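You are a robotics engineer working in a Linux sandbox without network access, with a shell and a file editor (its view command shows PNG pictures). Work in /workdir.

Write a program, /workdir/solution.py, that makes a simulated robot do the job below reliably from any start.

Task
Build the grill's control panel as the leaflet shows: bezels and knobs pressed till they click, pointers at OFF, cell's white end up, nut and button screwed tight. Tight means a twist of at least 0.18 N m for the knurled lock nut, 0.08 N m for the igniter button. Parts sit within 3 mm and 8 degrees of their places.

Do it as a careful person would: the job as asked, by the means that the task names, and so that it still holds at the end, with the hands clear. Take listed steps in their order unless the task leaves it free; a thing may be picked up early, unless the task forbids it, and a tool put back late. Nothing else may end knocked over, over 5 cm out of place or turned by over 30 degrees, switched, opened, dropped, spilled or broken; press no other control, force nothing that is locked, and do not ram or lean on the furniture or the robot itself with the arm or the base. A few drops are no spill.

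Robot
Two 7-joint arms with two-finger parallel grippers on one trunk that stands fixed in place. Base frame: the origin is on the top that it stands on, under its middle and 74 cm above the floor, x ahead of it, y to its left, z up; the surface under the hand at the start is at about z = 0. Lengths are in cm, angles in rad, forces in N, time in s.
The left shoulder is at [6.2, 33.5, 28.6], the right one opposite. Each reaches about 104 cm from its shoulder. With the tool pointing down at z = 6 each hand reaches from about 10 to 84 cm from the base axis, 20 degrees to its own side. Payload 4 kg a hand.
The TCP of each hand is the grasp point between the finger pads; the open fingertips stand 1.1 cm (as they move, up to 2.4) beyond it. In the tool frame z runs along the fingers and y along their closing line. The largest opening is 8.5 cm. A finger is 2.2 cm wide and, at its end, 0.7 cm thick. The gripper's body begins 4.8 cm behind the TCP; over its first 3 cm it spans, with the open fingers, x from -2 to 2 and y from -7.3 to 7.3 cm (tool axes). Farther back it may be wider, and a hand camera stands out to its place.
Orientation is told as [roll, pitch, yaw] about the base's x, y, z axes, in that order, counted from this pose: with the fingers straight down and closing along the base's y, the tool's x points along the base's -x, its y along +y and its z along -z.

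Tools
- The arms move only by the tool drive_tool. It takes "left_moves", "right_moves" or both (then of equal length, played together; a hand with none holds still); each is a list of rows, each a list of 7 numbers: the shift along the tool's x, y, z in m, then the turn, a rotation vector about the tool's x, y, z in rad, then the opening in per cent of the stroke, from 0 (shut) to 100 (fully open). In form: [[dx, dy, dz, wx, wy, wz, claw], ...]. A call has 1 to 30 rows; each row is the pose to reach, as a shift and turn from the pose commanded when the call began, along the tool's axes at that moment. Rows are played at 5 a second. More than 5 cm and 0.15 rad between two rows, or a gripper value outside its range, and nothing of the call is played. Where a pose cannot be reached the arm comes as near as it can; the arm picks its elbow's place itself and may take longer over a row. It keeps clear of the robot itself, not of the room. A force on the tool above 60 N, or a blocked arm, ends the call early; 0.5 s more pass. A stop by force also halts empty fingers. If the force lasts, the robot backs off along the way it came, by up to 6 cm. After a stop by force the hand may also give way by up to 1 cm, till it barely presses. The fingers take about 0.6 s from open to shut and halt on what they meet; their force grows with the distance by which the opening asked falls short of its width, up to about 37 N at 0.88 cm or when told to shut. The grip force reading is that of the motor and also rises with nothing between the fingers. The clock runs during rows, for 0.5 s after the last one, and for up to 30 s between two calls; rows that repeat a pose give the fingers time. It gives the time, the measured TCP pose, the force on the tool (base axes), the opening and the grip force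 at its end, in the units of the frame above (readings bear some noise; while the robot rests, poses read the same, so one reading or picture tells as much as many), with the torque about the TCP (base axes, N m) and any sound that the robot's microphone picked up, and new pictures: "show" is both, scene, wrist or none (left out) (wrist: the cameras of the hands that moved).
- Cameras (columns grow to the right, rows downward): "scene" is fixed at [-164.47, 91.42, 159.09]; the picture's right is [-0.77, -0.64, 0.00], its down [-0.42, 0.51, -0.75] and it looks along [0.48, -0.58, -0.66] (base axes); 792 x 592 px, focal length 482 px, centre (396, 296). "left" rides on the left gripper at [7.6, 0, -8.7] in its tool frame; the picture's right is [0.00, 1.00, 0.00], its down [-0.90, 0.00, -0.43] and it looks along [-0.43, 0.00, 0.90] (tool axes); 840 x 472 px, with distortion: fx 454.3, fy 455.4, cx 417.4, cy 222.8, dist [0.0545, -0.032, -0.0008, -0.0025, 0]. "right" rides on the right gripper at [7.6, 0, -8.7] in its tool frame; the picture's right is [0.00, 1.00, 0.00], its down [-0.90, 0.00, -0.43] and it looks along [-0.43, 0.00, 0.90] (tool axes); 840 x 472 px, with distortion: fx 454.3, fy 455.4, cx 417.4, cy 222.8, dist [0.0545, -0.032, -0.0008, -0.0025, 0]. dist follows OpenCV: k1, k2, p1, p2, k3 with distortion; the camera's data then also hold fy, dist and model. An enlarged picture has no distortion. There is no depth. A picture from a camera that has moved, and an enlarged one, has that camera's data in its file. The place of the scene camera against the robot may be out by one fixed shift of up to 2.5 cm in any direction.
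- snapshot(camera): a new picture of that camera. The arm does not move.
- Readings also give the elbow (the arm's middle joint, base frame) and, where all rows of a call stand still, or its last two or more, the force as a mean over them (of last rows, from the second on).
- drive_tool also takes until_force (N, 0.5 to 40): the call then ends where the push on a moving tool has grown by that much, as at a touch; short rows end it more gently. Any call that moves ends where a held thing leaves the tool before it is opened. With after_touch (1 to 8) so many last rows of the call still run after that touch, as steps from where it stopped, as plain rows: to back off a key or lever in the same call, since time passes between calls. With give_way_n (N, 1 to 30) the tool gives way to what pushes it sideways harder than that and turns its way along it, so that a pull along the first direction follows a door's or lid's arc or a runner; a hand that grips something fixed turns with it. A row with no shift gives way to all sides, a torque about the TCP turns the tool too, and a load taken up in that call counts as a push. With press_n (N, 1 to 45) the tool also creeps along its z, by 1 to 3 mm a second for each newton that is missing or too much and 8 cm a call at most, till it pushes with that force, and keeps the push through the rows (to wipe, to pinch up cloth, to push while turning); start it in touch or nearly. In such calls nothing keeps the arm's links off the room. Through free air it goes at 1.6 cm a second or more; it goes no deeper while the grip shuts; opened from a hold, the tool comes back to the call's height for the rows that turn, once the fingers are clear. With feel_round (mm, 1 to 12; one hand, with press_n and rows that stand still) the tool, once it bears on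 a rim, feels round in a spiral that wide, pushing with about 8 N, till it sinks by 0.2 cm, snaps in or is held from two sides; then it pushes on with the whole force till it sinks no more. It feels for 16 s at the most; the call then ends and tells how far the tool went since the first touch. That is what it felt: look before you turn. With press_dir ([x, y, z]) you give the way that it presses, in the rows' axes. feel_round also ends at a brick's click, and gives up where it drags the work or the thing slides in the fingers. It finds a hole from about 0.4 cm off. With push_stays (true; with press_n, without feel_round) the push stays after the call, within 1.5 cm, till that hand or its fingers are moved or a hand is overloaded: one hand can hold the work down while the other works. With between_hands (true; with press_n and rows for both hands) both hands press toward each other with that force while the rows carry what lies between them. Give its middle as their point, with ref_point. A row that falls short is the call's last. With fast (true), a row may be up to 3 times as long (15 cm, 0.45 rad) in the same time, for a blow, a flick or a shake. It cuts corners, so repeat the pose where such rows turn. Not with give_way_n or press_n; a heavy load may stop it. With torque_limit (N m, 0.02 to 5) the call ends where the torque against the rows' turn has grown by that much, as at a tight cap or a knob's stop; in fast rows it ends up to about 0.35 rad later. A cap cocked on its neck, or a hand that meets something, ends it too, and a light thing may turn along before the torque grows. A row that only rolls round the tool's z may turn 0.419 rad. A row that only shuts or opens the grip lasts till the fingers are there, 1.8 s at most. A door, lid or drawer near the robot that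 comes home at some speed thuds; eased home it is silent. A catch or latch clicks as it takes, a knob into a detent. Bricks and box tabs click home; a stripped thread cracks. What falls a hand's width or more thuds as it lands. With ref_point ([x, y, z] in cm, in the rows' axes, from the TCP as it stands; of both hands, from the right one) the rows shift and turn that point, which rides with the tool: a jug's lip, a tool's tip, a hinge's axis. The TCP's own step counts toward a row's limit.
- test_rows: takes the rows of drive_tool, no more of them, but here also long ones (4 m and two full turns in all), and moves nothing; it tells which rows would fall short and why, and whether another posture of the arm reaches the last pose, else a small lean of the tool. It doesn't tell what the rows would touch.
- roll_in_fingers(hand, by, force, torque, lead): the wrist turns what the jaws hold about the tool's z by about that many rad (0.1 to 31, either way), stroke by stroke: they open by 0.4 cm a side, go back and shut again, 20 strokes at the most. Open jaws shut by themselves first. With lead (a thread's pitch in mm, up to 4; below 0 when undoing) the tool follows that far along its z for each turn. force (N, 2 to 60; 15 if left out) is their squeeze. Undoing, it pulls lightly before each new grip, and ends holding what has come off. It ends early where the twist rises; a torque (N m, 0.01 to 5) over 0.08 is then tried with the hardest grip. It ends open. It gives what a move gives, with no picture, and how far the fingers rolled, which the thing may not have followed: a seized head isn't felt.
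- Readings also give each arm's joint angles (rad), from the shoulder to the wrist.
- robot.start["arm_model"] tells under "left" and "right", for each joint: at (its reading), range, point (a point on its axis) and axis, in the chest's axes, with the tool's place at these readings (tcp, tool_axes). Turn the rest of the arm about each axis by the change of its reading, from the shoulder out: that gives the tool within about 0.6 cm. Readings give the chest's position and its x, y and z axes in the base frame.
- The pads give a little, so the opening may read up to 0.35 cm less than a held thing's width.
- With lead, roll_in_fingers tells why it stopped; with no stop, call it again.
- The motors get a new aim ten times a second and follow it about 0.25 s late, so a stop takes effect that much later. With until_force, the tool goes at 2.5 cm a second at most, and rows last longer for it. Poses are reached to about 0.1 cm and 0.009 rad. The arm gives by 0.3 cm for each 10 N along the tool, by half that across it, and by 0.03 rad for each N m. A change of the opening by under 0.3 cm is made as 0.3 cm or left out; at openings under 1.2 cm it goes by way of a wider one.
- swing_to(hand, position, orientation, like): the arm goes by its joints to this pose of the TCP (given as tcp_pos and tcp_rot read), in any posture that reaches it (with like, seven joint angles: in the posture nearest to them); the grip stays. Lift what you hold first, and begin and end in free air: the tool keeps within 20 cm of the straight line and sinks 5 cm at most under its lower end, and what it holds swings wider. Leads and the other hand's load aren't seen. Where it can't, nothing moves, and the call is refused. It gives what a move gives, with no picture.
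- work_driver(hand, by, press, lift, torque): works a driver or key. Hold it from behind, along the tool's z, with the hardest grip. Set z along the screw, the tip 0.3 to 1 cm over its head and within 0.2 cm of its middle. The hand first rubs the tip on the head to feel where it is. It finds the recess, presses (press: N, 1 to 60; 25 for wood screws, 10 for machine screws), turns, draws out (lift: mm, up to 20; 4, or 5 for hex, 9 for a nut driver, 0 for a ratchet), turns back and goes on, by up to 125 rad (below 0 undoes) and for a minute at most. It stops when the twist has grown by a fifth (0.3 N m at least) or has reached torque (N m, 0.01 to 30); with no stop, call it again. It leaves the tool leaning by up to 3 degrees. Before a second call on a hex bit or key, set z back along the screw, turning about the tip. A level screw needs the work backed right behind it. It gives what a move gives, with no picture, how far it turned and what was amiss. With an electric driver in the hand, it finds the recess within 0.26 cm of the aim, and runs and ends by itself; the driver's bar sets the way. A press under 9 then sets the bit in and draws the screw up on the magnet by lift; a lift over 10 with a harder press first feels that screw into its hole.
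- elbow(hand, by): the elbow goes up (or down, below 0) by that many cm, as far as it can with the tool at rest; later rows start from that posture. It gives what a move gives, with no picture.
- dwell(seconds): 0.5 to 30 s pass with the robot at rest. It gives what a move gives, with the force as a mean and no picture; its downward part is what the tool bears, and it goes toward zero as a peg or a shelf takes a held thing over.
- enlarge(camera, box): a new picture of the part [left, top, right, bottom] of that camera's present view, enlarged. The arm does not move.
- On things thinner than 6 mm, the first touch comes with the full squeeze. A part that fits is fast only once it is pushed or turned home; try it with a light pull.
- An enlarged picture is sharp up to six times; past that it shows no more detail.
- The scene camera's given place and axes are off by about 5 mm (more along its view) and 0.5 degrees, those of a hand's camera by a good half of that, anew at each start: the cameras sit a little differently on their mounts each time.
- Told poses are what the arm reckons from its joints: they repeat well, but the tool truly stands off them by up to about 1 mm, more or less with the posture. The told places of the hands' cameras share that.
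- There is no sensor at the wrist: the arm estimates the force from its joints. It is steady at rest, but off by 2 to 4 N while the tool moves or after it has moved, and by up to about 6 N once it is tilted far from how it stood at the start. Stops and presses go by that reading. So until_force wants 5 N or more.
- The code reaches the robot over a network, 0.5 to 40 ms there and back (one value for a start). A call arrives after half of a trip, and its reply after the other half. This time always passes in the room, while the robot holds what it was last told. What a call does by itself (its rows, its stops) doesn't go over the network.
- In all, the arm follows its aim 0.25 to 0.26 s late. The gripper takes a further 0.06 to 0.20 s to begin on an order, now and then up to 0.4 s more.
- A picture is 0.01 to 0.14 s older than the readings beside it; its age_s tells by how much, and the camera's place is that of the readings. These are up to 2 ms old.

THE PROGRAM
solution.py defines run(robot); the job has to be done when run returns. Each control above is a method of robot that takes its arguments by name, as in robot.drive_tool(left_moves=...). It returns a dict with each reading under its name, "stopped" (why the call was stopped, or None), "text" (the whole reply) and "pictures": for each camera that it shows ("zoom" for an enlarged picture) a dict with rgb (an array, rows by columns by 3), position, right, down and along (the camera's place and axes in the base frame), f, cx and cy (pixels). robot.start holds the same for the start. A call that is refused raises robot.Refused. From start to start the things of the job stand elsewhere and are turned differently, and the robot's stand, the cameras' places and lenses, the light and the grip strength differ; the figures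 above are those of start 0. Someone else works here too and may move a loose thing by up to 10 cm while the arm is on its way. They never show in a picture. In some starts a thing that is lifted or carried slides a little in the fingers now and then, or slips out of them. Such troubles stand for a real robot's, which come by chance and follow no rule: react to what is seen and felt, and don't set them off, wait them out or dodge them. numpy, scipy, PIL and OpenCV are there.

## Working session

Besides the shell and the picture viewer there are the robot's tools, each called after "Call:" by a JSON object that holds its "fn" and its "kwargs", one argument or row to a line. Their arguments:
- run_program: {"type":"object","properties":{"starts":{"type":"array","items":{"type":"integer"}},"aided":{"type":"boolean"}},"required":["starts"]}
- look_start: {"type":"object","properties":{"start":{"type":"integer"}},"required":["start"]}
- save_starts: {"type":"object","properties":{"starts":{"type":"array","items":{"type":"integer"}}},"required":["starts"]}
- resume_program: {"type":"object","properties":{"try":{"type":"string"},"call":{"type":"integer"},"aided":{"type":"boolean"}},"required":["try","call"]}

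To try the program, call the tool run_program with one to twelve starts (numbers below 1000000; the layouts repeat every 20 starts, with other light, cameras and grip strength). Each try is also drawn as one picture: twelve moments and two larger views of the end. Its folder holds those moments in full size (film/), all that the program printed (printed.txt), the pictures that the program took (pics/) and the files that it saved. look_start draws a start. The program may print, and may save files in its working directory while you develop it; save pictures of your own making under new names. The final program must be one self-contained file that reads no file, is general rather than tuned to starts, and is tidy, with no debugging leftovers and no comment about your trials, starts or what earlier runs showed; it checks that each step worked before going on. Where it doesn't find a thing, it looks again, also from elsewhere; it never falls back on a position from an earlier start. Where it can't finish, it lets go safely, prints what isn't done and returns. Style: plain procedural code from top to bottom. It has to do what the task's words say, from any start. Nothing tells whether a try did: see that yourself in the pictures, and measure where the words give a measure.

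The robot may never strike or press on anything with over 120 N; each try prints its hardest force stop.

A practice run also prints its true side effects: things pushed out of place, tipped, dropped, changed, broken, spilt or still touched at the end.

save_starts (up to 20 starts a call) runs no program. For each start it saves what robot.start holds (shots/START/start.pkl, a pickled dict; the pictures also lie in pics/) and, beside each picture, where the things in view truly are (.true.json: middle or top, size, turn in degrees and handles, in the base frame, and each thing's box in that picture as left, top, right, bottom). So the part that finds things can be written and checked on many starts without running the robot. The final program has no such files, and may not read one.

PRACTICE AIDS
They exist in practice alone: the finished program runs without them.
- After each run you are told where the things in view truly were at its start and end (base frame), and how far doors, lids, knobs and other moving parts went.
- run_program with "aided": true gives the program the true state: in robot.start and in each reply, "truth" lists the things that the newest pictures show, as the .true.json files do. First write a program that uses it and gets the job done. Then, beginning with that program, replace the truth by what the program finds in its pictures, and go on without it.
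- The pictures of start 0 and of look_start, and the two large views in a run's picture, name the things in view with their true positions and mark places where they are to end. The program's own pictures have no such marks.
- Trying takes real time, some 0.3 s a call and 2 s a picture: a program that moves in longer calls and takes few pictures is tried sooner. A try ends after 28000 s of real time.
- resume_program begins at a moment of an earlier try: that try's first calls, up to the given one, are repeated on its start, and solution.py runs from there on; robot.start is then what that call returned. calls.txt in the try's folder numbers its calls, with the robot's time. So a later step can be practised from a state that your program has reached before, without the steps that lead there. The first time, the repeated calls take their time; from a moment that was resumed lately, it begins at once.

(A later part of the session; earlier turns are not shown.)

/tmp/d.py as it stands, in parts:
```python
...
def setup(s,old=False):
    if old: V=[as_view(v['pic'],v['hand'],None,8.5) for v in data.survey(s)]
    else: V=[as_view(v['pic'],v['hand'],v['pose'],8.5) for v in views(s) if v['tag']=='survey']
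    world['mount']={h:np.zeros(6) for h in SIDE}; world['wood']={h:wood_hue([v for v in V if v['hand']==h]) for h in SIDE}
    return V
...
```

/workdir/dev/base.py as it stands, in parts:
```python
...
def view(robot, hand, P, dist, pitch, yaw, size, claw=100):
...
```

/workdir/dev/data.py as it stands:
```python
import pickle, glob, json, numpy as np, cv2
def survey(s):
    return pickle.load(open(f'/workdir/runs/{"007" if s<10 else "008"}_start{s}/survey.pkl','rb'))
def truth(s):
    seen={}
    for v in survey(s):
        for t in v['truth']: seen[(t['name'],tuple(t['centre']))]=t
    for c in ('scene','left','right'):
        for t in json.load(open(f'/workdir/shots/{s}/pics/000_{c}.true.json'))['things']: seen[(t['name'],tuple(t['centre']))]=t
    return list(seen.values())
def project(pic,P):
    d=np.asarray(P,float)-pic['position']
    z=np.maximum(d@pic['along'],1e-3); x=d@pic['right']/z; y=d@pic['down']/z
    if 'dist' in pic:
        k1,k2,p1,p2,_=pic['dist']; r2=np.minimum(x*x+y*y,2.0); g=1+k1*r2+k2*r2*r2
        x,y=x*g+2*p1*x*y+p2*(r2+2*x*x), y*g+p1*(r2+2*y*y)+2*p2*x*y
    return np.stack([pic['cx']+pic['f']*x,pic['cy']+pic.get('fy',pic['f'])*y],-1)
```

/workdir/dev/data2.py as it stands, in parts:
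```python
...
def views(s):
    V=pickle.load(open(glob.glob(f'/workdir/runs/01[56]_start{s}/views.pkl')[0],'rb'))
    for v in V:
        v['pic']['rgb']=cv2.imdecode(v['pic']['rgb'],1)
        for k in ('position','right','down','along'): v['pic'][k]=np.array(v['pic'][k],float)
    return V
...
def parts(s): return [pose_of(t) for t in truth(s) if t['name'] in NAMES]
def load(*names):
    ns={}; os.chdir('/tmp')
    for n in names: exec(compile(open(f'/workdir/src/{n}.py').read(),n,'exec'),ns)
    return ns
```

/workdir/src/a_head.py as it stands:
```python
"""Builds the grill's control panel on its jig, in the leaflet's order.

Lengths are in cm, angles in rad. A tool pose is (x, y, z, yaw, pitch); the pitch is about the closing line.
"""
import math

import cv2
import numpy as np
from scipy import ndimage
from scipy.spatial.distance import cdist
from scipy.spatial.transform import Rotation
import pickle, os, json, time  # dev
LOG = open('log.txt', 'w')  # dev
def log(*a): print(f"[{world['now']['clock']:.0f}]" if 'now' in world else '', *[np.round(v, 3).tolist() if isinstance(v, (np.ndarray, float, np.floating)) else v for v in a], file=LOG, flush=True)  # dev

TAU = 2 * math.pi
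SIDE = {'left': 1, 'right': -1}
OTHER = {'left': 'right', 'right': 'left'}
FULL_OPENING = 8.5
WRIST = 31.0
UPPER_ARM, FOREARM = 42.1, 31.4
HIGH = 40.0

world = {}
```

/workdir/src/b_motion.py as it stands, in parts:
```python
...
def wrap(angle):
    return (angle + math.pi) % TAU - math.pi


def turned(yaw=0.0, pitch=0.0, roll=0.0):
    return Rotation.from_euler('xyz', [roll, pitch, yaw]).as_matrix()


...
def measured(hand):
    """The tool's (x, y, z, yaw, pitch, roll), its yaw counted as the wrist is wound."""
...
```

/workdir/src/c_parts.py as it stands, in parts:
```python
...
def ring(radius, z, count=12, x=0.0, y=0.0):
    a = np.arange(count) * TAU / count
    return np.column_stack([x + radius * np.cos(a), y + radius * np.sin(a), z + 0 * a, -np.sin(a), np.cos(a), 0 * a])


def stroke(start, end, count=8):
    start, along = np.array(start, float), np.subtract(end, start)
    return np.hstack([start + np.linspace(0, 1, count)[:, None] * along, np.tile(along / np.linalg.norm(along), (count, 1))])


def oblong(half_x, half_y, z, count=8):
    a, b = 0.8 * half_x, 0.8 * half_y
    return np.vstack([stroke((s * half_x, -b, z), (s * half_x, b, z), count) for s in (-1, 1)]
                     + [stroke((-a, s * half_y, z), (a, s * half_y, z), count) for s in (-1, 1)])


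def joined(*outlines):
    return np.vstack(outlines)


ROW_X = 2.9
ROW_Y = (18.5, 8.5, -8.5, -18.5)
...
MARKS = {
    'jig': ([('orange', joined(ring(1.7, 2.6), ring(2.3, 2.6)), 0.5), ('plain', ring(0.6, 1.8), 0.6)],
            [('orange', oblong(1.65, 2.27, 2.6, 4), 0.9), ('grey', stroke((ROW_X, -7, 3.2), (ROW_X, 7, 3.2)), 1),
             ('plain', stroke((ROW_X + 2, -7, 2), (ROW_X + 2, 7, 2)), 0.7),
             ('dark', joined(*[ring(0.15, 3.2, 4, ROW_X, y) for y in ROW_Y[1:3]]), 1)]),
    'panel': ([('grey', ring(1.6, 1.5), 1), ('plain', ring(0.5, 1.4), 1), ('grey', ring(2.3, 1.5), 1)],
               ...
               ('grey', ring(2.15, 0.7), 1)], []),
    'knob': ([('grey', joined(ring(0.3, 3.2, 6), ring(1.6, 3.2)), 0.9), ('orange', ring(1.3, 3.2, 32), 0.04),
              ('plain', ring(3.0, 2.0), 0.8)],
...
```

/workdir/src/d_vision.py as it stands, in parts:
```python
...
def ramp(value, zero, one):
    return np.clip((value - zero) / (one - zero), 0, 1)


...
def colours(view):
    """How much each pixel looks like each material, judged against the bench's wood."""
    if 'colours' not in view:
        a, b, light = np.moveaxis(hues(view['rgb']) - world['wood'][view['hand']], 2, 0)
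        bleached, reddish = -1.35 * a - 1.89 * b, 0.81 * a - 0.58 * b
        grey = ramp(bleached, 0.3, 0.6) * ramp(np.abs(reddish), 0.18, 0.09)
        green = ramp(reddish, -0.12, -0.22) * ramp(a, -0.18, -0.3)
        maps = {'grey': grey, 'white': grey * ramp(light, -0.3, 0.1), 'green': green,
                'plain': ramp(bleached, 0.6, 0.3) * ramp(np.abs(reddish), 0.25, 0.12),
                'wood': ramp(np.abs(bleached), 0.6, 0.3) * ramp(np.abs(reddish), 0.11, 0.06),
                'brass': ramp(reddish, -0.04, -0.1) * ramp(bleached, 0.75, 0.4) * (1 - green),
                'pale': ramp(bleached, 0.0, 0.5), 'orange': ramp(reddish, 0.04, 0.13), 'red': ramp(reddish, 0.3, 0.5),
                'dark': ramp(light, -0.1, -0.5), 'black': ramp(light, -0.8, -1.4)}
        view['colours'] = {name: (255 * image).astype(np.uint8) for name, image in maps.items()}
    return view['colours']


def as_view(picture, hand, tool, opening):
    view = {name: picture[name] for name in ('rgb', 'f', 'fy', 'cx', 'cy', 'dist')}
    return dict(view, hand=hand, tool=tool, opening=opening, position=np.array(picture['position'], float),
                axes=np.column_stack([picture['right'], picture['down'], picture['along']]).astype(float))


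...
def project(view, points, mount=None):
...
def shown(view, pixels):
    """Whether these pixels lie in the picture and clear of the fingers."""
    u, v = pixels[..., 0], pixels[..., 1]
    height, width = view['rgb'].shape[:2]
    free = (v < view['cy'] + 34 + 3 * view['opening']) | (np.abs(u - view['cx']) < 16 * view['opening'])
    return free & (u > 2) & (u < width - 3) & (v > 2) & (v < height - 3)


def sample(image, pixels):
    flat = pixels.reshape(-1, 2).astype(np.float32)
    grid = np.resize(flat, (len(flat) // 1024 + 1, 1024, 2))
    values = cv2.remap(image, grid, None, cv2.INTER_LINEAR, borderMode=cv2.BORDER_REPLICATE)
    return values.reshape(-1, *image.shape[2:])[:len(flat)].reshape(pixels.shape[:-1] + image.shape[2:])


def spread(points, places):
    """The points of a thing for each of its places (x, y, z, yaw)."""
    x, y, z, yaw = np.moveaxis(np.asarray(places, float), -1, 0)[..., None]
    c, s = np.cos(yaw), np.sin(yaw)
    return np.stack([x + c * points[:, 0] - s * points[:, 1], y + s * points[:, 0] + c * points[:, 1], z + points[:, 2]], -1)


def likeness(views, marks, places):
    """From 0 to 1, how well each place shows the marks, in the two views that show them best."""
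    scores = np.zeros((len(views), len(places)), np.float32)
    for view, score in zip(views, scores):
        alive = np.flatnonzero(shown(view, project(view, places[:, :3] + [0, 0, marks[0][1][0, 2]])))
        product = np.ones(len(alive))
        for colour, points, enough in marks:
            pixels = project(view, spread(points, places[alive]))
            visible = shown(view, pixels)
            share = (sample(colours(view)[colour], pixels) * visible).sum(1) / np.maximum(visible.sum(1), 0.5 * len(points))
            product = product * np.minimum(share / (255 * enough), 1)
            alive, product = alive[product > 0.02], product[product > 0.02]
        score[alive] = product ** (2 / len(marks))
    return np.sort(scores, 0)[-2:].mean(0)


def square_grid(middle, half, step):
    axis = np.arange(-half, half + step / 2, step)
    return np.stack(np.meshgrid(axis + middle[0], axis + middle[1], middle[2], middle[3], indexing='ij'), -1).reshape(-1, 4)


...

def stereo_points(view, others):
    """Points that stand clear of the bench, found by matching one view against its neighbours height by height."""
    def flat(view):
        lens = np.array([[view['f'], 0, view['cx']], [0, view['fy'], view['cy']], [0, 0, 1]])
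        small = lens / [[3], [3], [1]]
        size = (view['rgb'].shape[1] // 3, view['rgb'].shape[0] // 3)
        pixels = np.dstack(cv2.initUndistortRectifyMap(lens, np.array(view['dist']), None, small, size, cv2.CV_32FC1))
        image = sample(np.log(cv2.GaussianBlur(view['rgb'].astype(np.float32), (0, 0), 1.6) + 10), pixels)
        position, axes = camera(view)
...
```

View /tmp/a.png

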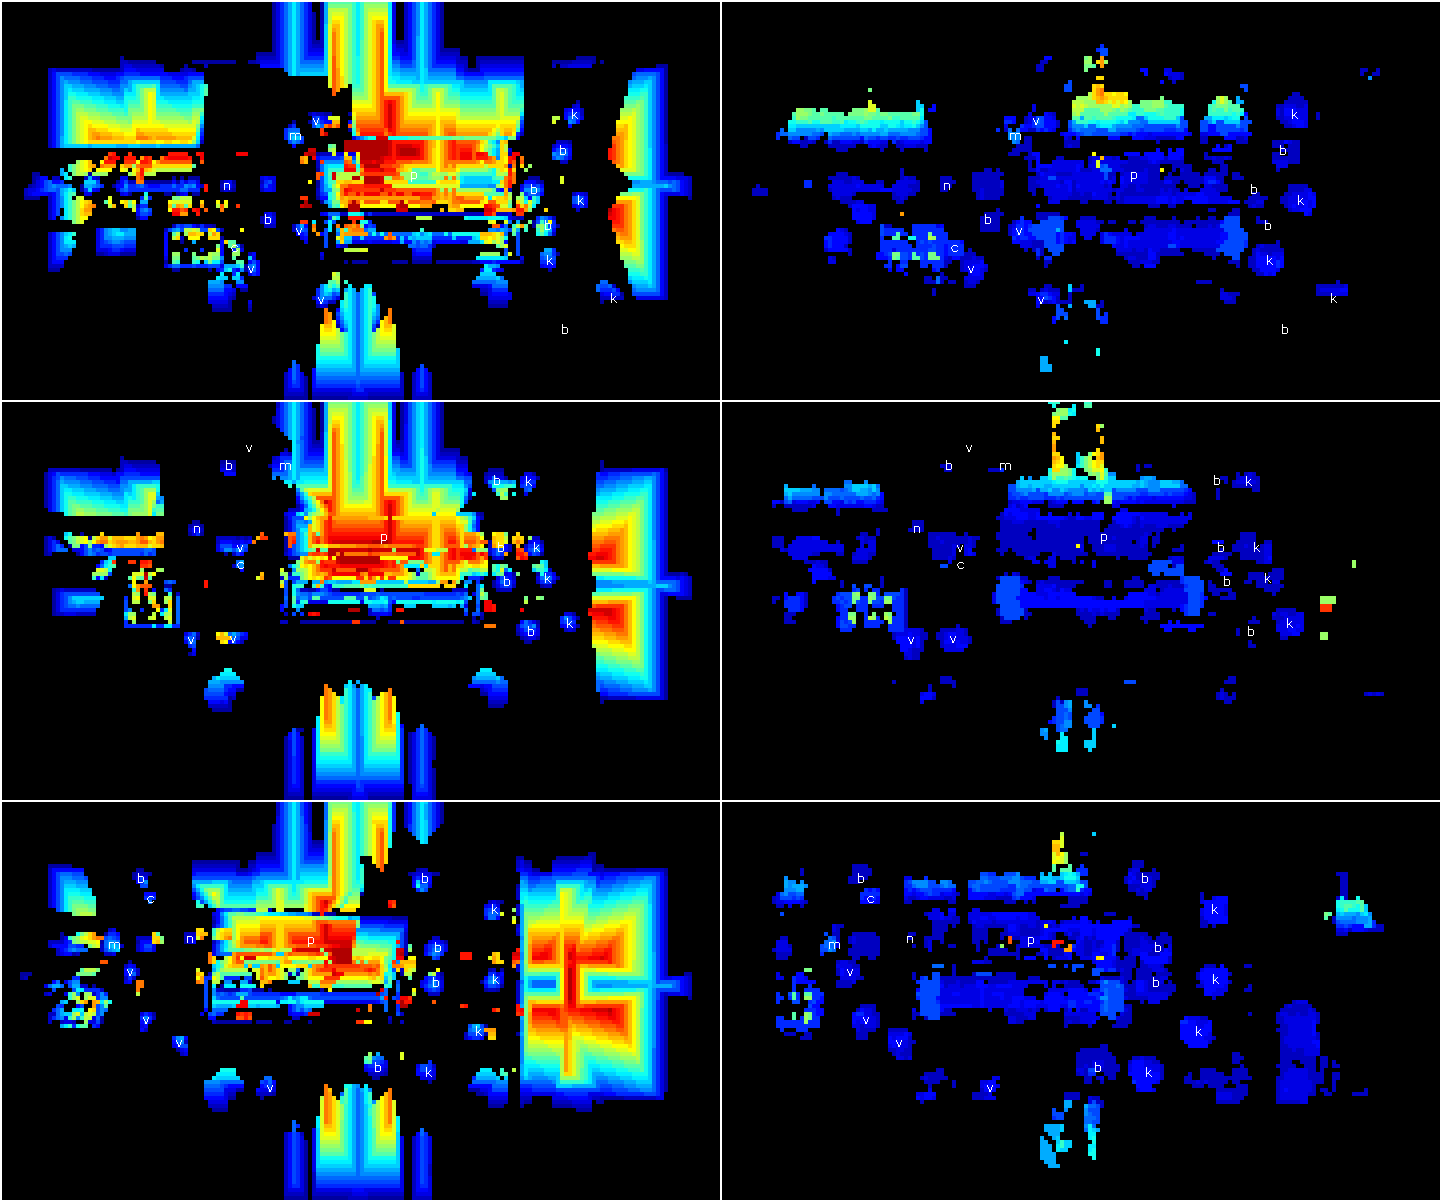

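```bash
cd /workdir
python3 - <<'E'
s=open('src/c_parts.py').read()
s=s.replace("""    'jig': ([('orange', joined(ring(1.7, 2.6), ring(2.3, 2.6)), 0.5), ('plain', ring(0.6, 1.8), 0.6)],""",
"""    'hole': ([('dark', ring(0.2, 3.2, 6), 1), ('undark', ring(0.75, 3.2), 1), ('grey', ring(0.75, 3.2), 0.8)], []),
    'jig': ([('orange', joined(ring(1.7, 2.6), ring(2.3, 2.6)), 0.5), ('plain', ring(0.6, 1.8), 0.6),
             ('grey', ring(3.0, 3.2, 24), 0.2)],""")
s=s.replace("ring(1.3, 3.2, 32), 0.04)","ring(1.3, 3.2, 32), 0.035)")
s+='''
# The edges by which a thing is measured.
OUTLINES = {
    'hole': ring(0.45, 3.2, 24),
    'valve': joined(oblong(1.35, 1.1, 3.4), ring(0.8, 4.0, 16), ring(0.4, 6.4, 12)),
    'module': joined(oblong(1.4, 2.0, 4.8), ring(1.05, 7.4, 16), ring(0.8, 7.4, 24)),
    'panel': joined(ring(1.17, 1.5, 24), *[ring(1.65, 1.5, 24, ROW_X, y) for y in ROW_Y]),
    'nut': joined(ring(1.65, 1.0, 24), ring(1.1, 1.0, 24)),
    'cell': ring(0.7, 5.0, 32),
    'button': ring(1.0, 2.45, 32),
    'bezel': joined(ring(1.05, 0.7, 32), ring(2.55, 1.3, 32)),
    'knob': joined(ring(1.95, 3.2, 36), *[stroke((0.6, y, 3.25), (1.8, y, 3.25)) for y in (-0.18, 0.18)]),
}
'''
open('src/c_parts.py','w').write(s)
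s=open('src/d_vision.py').read()
s=s.replace("'dark': ramp(light, -0.1, -0.5),","'dark': ramp(light, -0.1, -0.5), 'undark': ramp(light, -1.2, -0.6),\n               ")
s=s.replace("product = product * np.minimum(share / (255 * enough), 1)","product = product * np.minimum(share / 255 / enough, 1) * (0.9 + 0.1 * share / 255)")
i=s.index('def square_grid'); j=s.index('def stereo_points')
s=s[:i]+'''def lattice(half, step, turns=(0.0,)):
    axis = np.arange(-half, half + step / 2, step)
    return np.stack(np.meshgrid(axis, axis, 0.0, turns, indexing='ij'), -1).reshape(-1, 4)


def search(views, kind, middle, half, count):
    """The likeliest places of a kind of thing in a square round middle, best first, each with its likeness."""
    round_marks, turned_marks = MARKS[kind]
    places = lattice(half, 0.3) + [*middle[:3], 0.0]
    scores = likeness(views, round_marks, places)
    steps = [(lattice(0.6, 0.3, np.arange(0, TAU, 0.07)), 1.0), (lattice(0.3, 0.1, np.arange(-4, 5) * 0.03), 0.98)]
    found = []
    while len(found) < count and scores.max() > 0.1:
        place = places[scores.argmax()]
        scores[np.linalg.norm(places[:, :2] - place[:2], axis=1) < 2.5] = 0
        for shifts, share in steps if turned_marks else [(lattice(0.6, 0.1), 0.98)]:
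            near = likeness(views, round_marks + turned_marks, place + shifts)
            place = place + (shifts[near.argmax()] if share == 1 else shifts[near >= share * near.max()].mean(0))
        found.append((float(near.max()), place))
    return sorted(found, key=lambda item: -item[0])


def edge_hits(view, outline, reach):
    """For each point of an outline the nearest strong edge across it: where, its normal per cm, and how strong."""
    if 'soft' not in view:
        view['soft'] = cv2.GaussianBlur(np.sqrt(view['rgb'].astype(np.float32) / 255 + 0.01), (0, 0), 0.7)
    pixels = project(view, outline[:, :3])
    along = project(view, outline[:, :3] + 0.01 * outline[:, 3:]) - pixels
    along /= np.linalg.norm(along, axis=1, keepdims=True) + 1e-9
    across = along[:, ::-1] * [-1, 1]
    scale = view['f'] / np.linalg.norm(outline[:, :3].mean(0) - view['position'])
    span = max(1.5, reach * scale)
    offsets = np.arange(-math.ceil(span) - 2, math.ceil(span) + 2.1, 0.5)
    lines = pixels[:, None] + offsets[:, None] * across[:, None]
    profile = sum(sample(view['soft'], lines + k * along[:, None]) for k in (-1.5, 0, 1.5)) / 3
    slope = np.linalg.norm(profile[:, 4:] - profile[:, :-4], axis=2)
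    before, at, after, offsets = slope[:, :-2], slope[:, 1:-1], slope[:, 2:], offsets[3:-3]
    strength = at * (at >= before) * (at >= after)
    best = np.arange(len(outline)), np.argmax(strength * np.exp(-(offsets / span) ** 2), 1)
    bend = np.minimum(before - 2 * at + after, -1e-9)
    offset = offsets[best[1]] + 0.25 * np.clip((before - after)[best] / bend[best], -1, 1)
    return pixels + offset[:, None] * across, across / scale, strength[best] ** 2 / (strength[best] ** 2 + 0.025 ** 2)


def moved(outline, place, axes=np.eye(3)):
    """An outline set at (x, y, z, yaw), or in general at a point with further axes."""
    axes = axes @ turned(place[3])
    return np.hstack([outline[:, :3] @ axes.T + place[:3], outline[:, 3:] @ axes.T])


def fit_outline(view, model, count, reaches=(0.3, 0.15, 0.08), held=False):
    """The changes that lay model(changes) on the picture's edges, and the share of it that then lies on one."""
    changes = np.zeros(count)
    for reach in reaches:
        outline = model(changes)
        hits, normals, strength = edge_hits(view, outline, reach)
        visible = shown(view, hits) | held

        def misses(changes):
            return ((project(view, model(changes)[:, :3]) - hits) * normals).sum(1)

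        for _ in range(3):
            miss = misses(changes)
            slopes = np.column_stack([(misses(changes + nudge) - miss) / 1e-4 for nudge in 1e-4 * np.eye(count)])
            weight = visible * strength / (1 + (miss / (0.4 * reach)) ** 2) ** 2
            changes -= np.linalg.solve(slopes.T @ (slopes * weight[:, None]) + 0.02 * np.eye(count),
                                       slopes.T @ (weight * miss) + 0.02 * changes)
    return changes, float((visible * strength * (np.abs(misses(changes)) < 0.07)).sum() / max(visible.sum(), 12))


def measure(view, kind, guess, half, least=0.45):
    """The exact place of the thing that one close view shows near guess, or None."""
    found = search([view], kind, guess, half, 1)
    if not found or found[0][0] < least:
        return None
    place = found[0][1]
    free = np.eye(4)[[0, 1, 3] if MARKS[kind][1] else [0, 1]]
    changes, share = fit_outline(view, lambda c: moved(OUTLINES[kind], place + c @ free), len(free))
    view['last'] = (found[0][0], share, changes)  # dev
    return place + changes @ free if share > 0.3 else None


'''+s[j:]
open('src/d_vision.py','w').write(s)
s=open('src/a_head.py').read()
s=s.replace("from scipy.spatial.distance","from scipy.optimize import least_squares\nfrom scipy.spatial.distance")
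open('src/a_head.py','w').write(s)
E
cat > /tmp/k.py <<'E'
import sys; sys.path.insert(0,'/tmp')
from d import *
HOLES=np.array([[ROW_X,y,3.2] for y in ROW_Y])
for s in map(int,sys.argv[1:]):
    V=setup(s); C=[as_view(v['pic'],v['hand'],v['pose'],8.5) for v in views(s) if v['tag']=='calib']
    F=search(V,'jig',(32,0,0),45,6); jig=F[0][1]; print(s,'jig',[round(f[0],2) for f in F[:2]],np.round(jig,2))
    for hand in SIDE:
        obs=[]
        for v in V+C:
            if v['hand']!=hand: continue
            for k,p in enumerate(spread(HOLES,jig)):
                m=measure(v,'hole',p*[1,1,0],1.2)
                if m is not None: obs.append((v,k,project(v,m[:3]+[0,0,3.2]),v['last']))
        def res(q,focal=True):
            P=spread(HOLES,jig+[q[6],q[7],0,q[8]]); r=[]
            for v,k,px,_ in obs:
                u=project(v,P[k],q[:6]); u=u+(u-[v['cx'],v['cy']])*q[9]*focal
                r+=list((u-px)/v['f']*min(25,np.linalg.norm(P[k]-v['position'])))
            return np.r_[r,q[:3]*0.03,q[3:6]*2,q[9]*0.1]
        for focal in (False,True):
            q=least_squares(res,np.zeros(10),loss='soft_l1',f_scale=0.04,args=(focal,)).x; r=res(q,focal)[:-7]
            print('  ',hand[0],len(obs),'rms %.3f max %.2f'%(np.sqrt((r**2).mean()),np.abs(r).max()),np.round(q[:3],2),np.round(q[3:6]*1000,1),'jig',np.round(jig[:2]+q[6:8],2),round(wrap(jig[3]+q[8]),3),'f %.4f'%q[9])
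E
(python3 /tmp/k.py 14 17 21 22 > /tmp/o1 2>&1 & python3 /tmp/k.py 27 30 32 > /tmp/o2 2>&1; wait); cat /tmp/o1 /tmp/o2
```

```text
14 jig [0.95, 0.53] [ 17.05 -15.85   0.     0.  ]
   l 20 rms 0.016 max 0.04 [-0.12  0.28 -0.01] [-4.5  0.3  3.2] jig [ 17.11 -15.99] -0.001 f 0.0000
   l 20 rms 0.016 max 0.04 [-0.11  0.27  0.02] [-4.7  0.1  3.2] jig [ 17.11 -16.  ] -0.002 f -0.0013
   r 29 rms 0.041 max 0.12 [0.2  0.05 0.02] [-3.2 -2.9 -1.7] jig [ 17.07 -16.08] -0.001 f 0.0000
   r 29 rms 0.041 max 0.13 [ 0.21  0.05 -0.04] [-3.  -3.4 -1.7] jig [ 17.07 -16.08] -0.001 f 0.0019
17 jig [0.95, 0.59] [22.6  3.6  0.   0. ]
   l 27 rms 0.044 max 0.13 [ 0.07 -0.17  0.93] [-8.8  6.4 -2.7] jig [22.05  3.95] 0.001 f 0.0000
   l 27 rms 0.041 max 0.15 [ 0.02 -0.15  0.77] [-8.2  8.8 -3.4] jig [22.03  3.95] 0.002 f 0.0075
   r 23 rms 0.213 max 1.42 [ 0.02  0.13 -0.17] [ 4.6 -2.1 -0. ] jig [22.11  4.01] 0.0 f 0.0000
   r 23 rms 0.213 max 1.41 [ 0.02  0.13 -0.16] [ 4.5 -2.  -0.1] jig [22.11  4.02] 0.0 f -0.0005
21 jig [0.96, 0.58] [27.19  3.83  0.    0.  ]
   l 28 rms 0.212 max 0.97 [-0.23 -0.1   0.66] [-4.4  3.5  2.5] jig [27.12  3.99] 0.001 f 0.0000
   l 28 rms 0.212 max 0.97 [-0.23 -0.1   0.63] [-4.3  3.6  2.5] jig [27.12  3.99] 0.001 f 0.0012
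   r 23 rms 0.290 max 1.69 [0.28 0.23 0.01] [-1.4 -0.6  0.5] jig [27.09  4.02] -0.001 f 0.0000
   r 23 rms 0.290 max 1.69 [ 0.28  0.24 -0.02] [-1.2 -0.7  0.5] jig [27.09  4.02] -0.001 f 0.0014
22 jig [0.97, 0.58] [ 27.35 -25.85   0.     0.  ]
   l 18 rms 0.019 max 0.05 [-0.24  0.08 -0.13] [-4.1  2.4 -7.1] jig [ 27.07 -25.99] 0.004 f 0.0000
   l 18 rms 0.016 max 0.04 [-0.25  0.13 -0.34] [-2.3  2.7 -7.1] jig [ 27.07 -25.98] 0.004 f 0.0079
   r 31 rms 0.032 max 0.10 [-0.08  0.15  0.17] [ 0.6 -3.6 -4.9] jig [ 27.06 -25.96] 0.001 f 0.0000
   r 31 rms 0.032 max 0.11 [-0.08  0.17  0.04] [ 1.  -3.9 -4.6] jig [ 27.06 -25.96] 0.0 f 0.0044
27 jig [0.96, 0.53] [27.23 -5.77  0.    0.  ]
   l 23 rms 0.479 max 1.85 [-0.09  0.26 -0.11] [ 3.4  3.  -4.3] jig [27.16 -5.98] 0.007 f 0.0000
   l 23 rms 0.407 max 1.62 [-0.1   0.54 -2.2 ] [ 9.   3.3 -3.1] jig [27.17 -5.94] 0.009 f 0.0527
   r 28 rms 0.021 max 0.06 [-0.2   0.23 -0.44] [-0.7 -0.4 -1.8] jig [27.08 -5.97] -0.002 f 0.0000
   r 28 rms 0.021 max 0.07 [-0.2   0.23 -0.46] [-0.5 -0.5 -1.8] jig [27.08 -5.97] -0.002 f 0.0010
30 jig [0.96, 0.56] [27.25 13.97  0.    0.  ]
   l 28 rms 0.027 max 0.08 [-0.06  0.06 -0.21] [ 0.5  3.8 -7.3] jig [27.16 13.99] -0.001 f 0.0000
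   l 28 rms 0.027 max 0.07 [-0.06  0.06 -0.18] [ 0.4  3.7 -7.3] jig [27.16 13.99] -0.001 f -0.0011
   r 19 rms 0.020 max 0.05 [0.08 0.38 0.71] [-5.6  3.8  1.5] jig [27.07 13.95] -0.001 f 0.0000
   r 19 rms 0.018 max 0.05 [0.09 0.4  0.58] [-4.9  3.4  1.6] jig [27.07 13.95] -0.001 f 0.0053
32 jig [0.96, 0.6] [ 2.198e+01  3.850e+00  0.000e+00 -1.000e-02]
   l 27 rms 0.032 max 0.08 [0.04 0.03 0.24] [-3.6  1.5 -4.6] jig [22.14  4.03] 0.001 f 0.0000
   l 27 rms 0.029 max 0.07 [0.07 0.01 0.38] [-4.3  0.4 -4.6] jig [22.14  4.03] 0.001 f -0.0054
   r 25 rms 0.231 max 1.59 [-0.2  -0.29 -0.3 ] [ 0.8  0.5 -0.2] jig [22.15  4.05] 0.001 f 0.0000
   r 25 rms 0.229 max 1.58 [-0.22 -0.31 -0.21] [ 0.3  1.4 -0.2] jig [22.15  4.06] 0.001 f -0.0041
```

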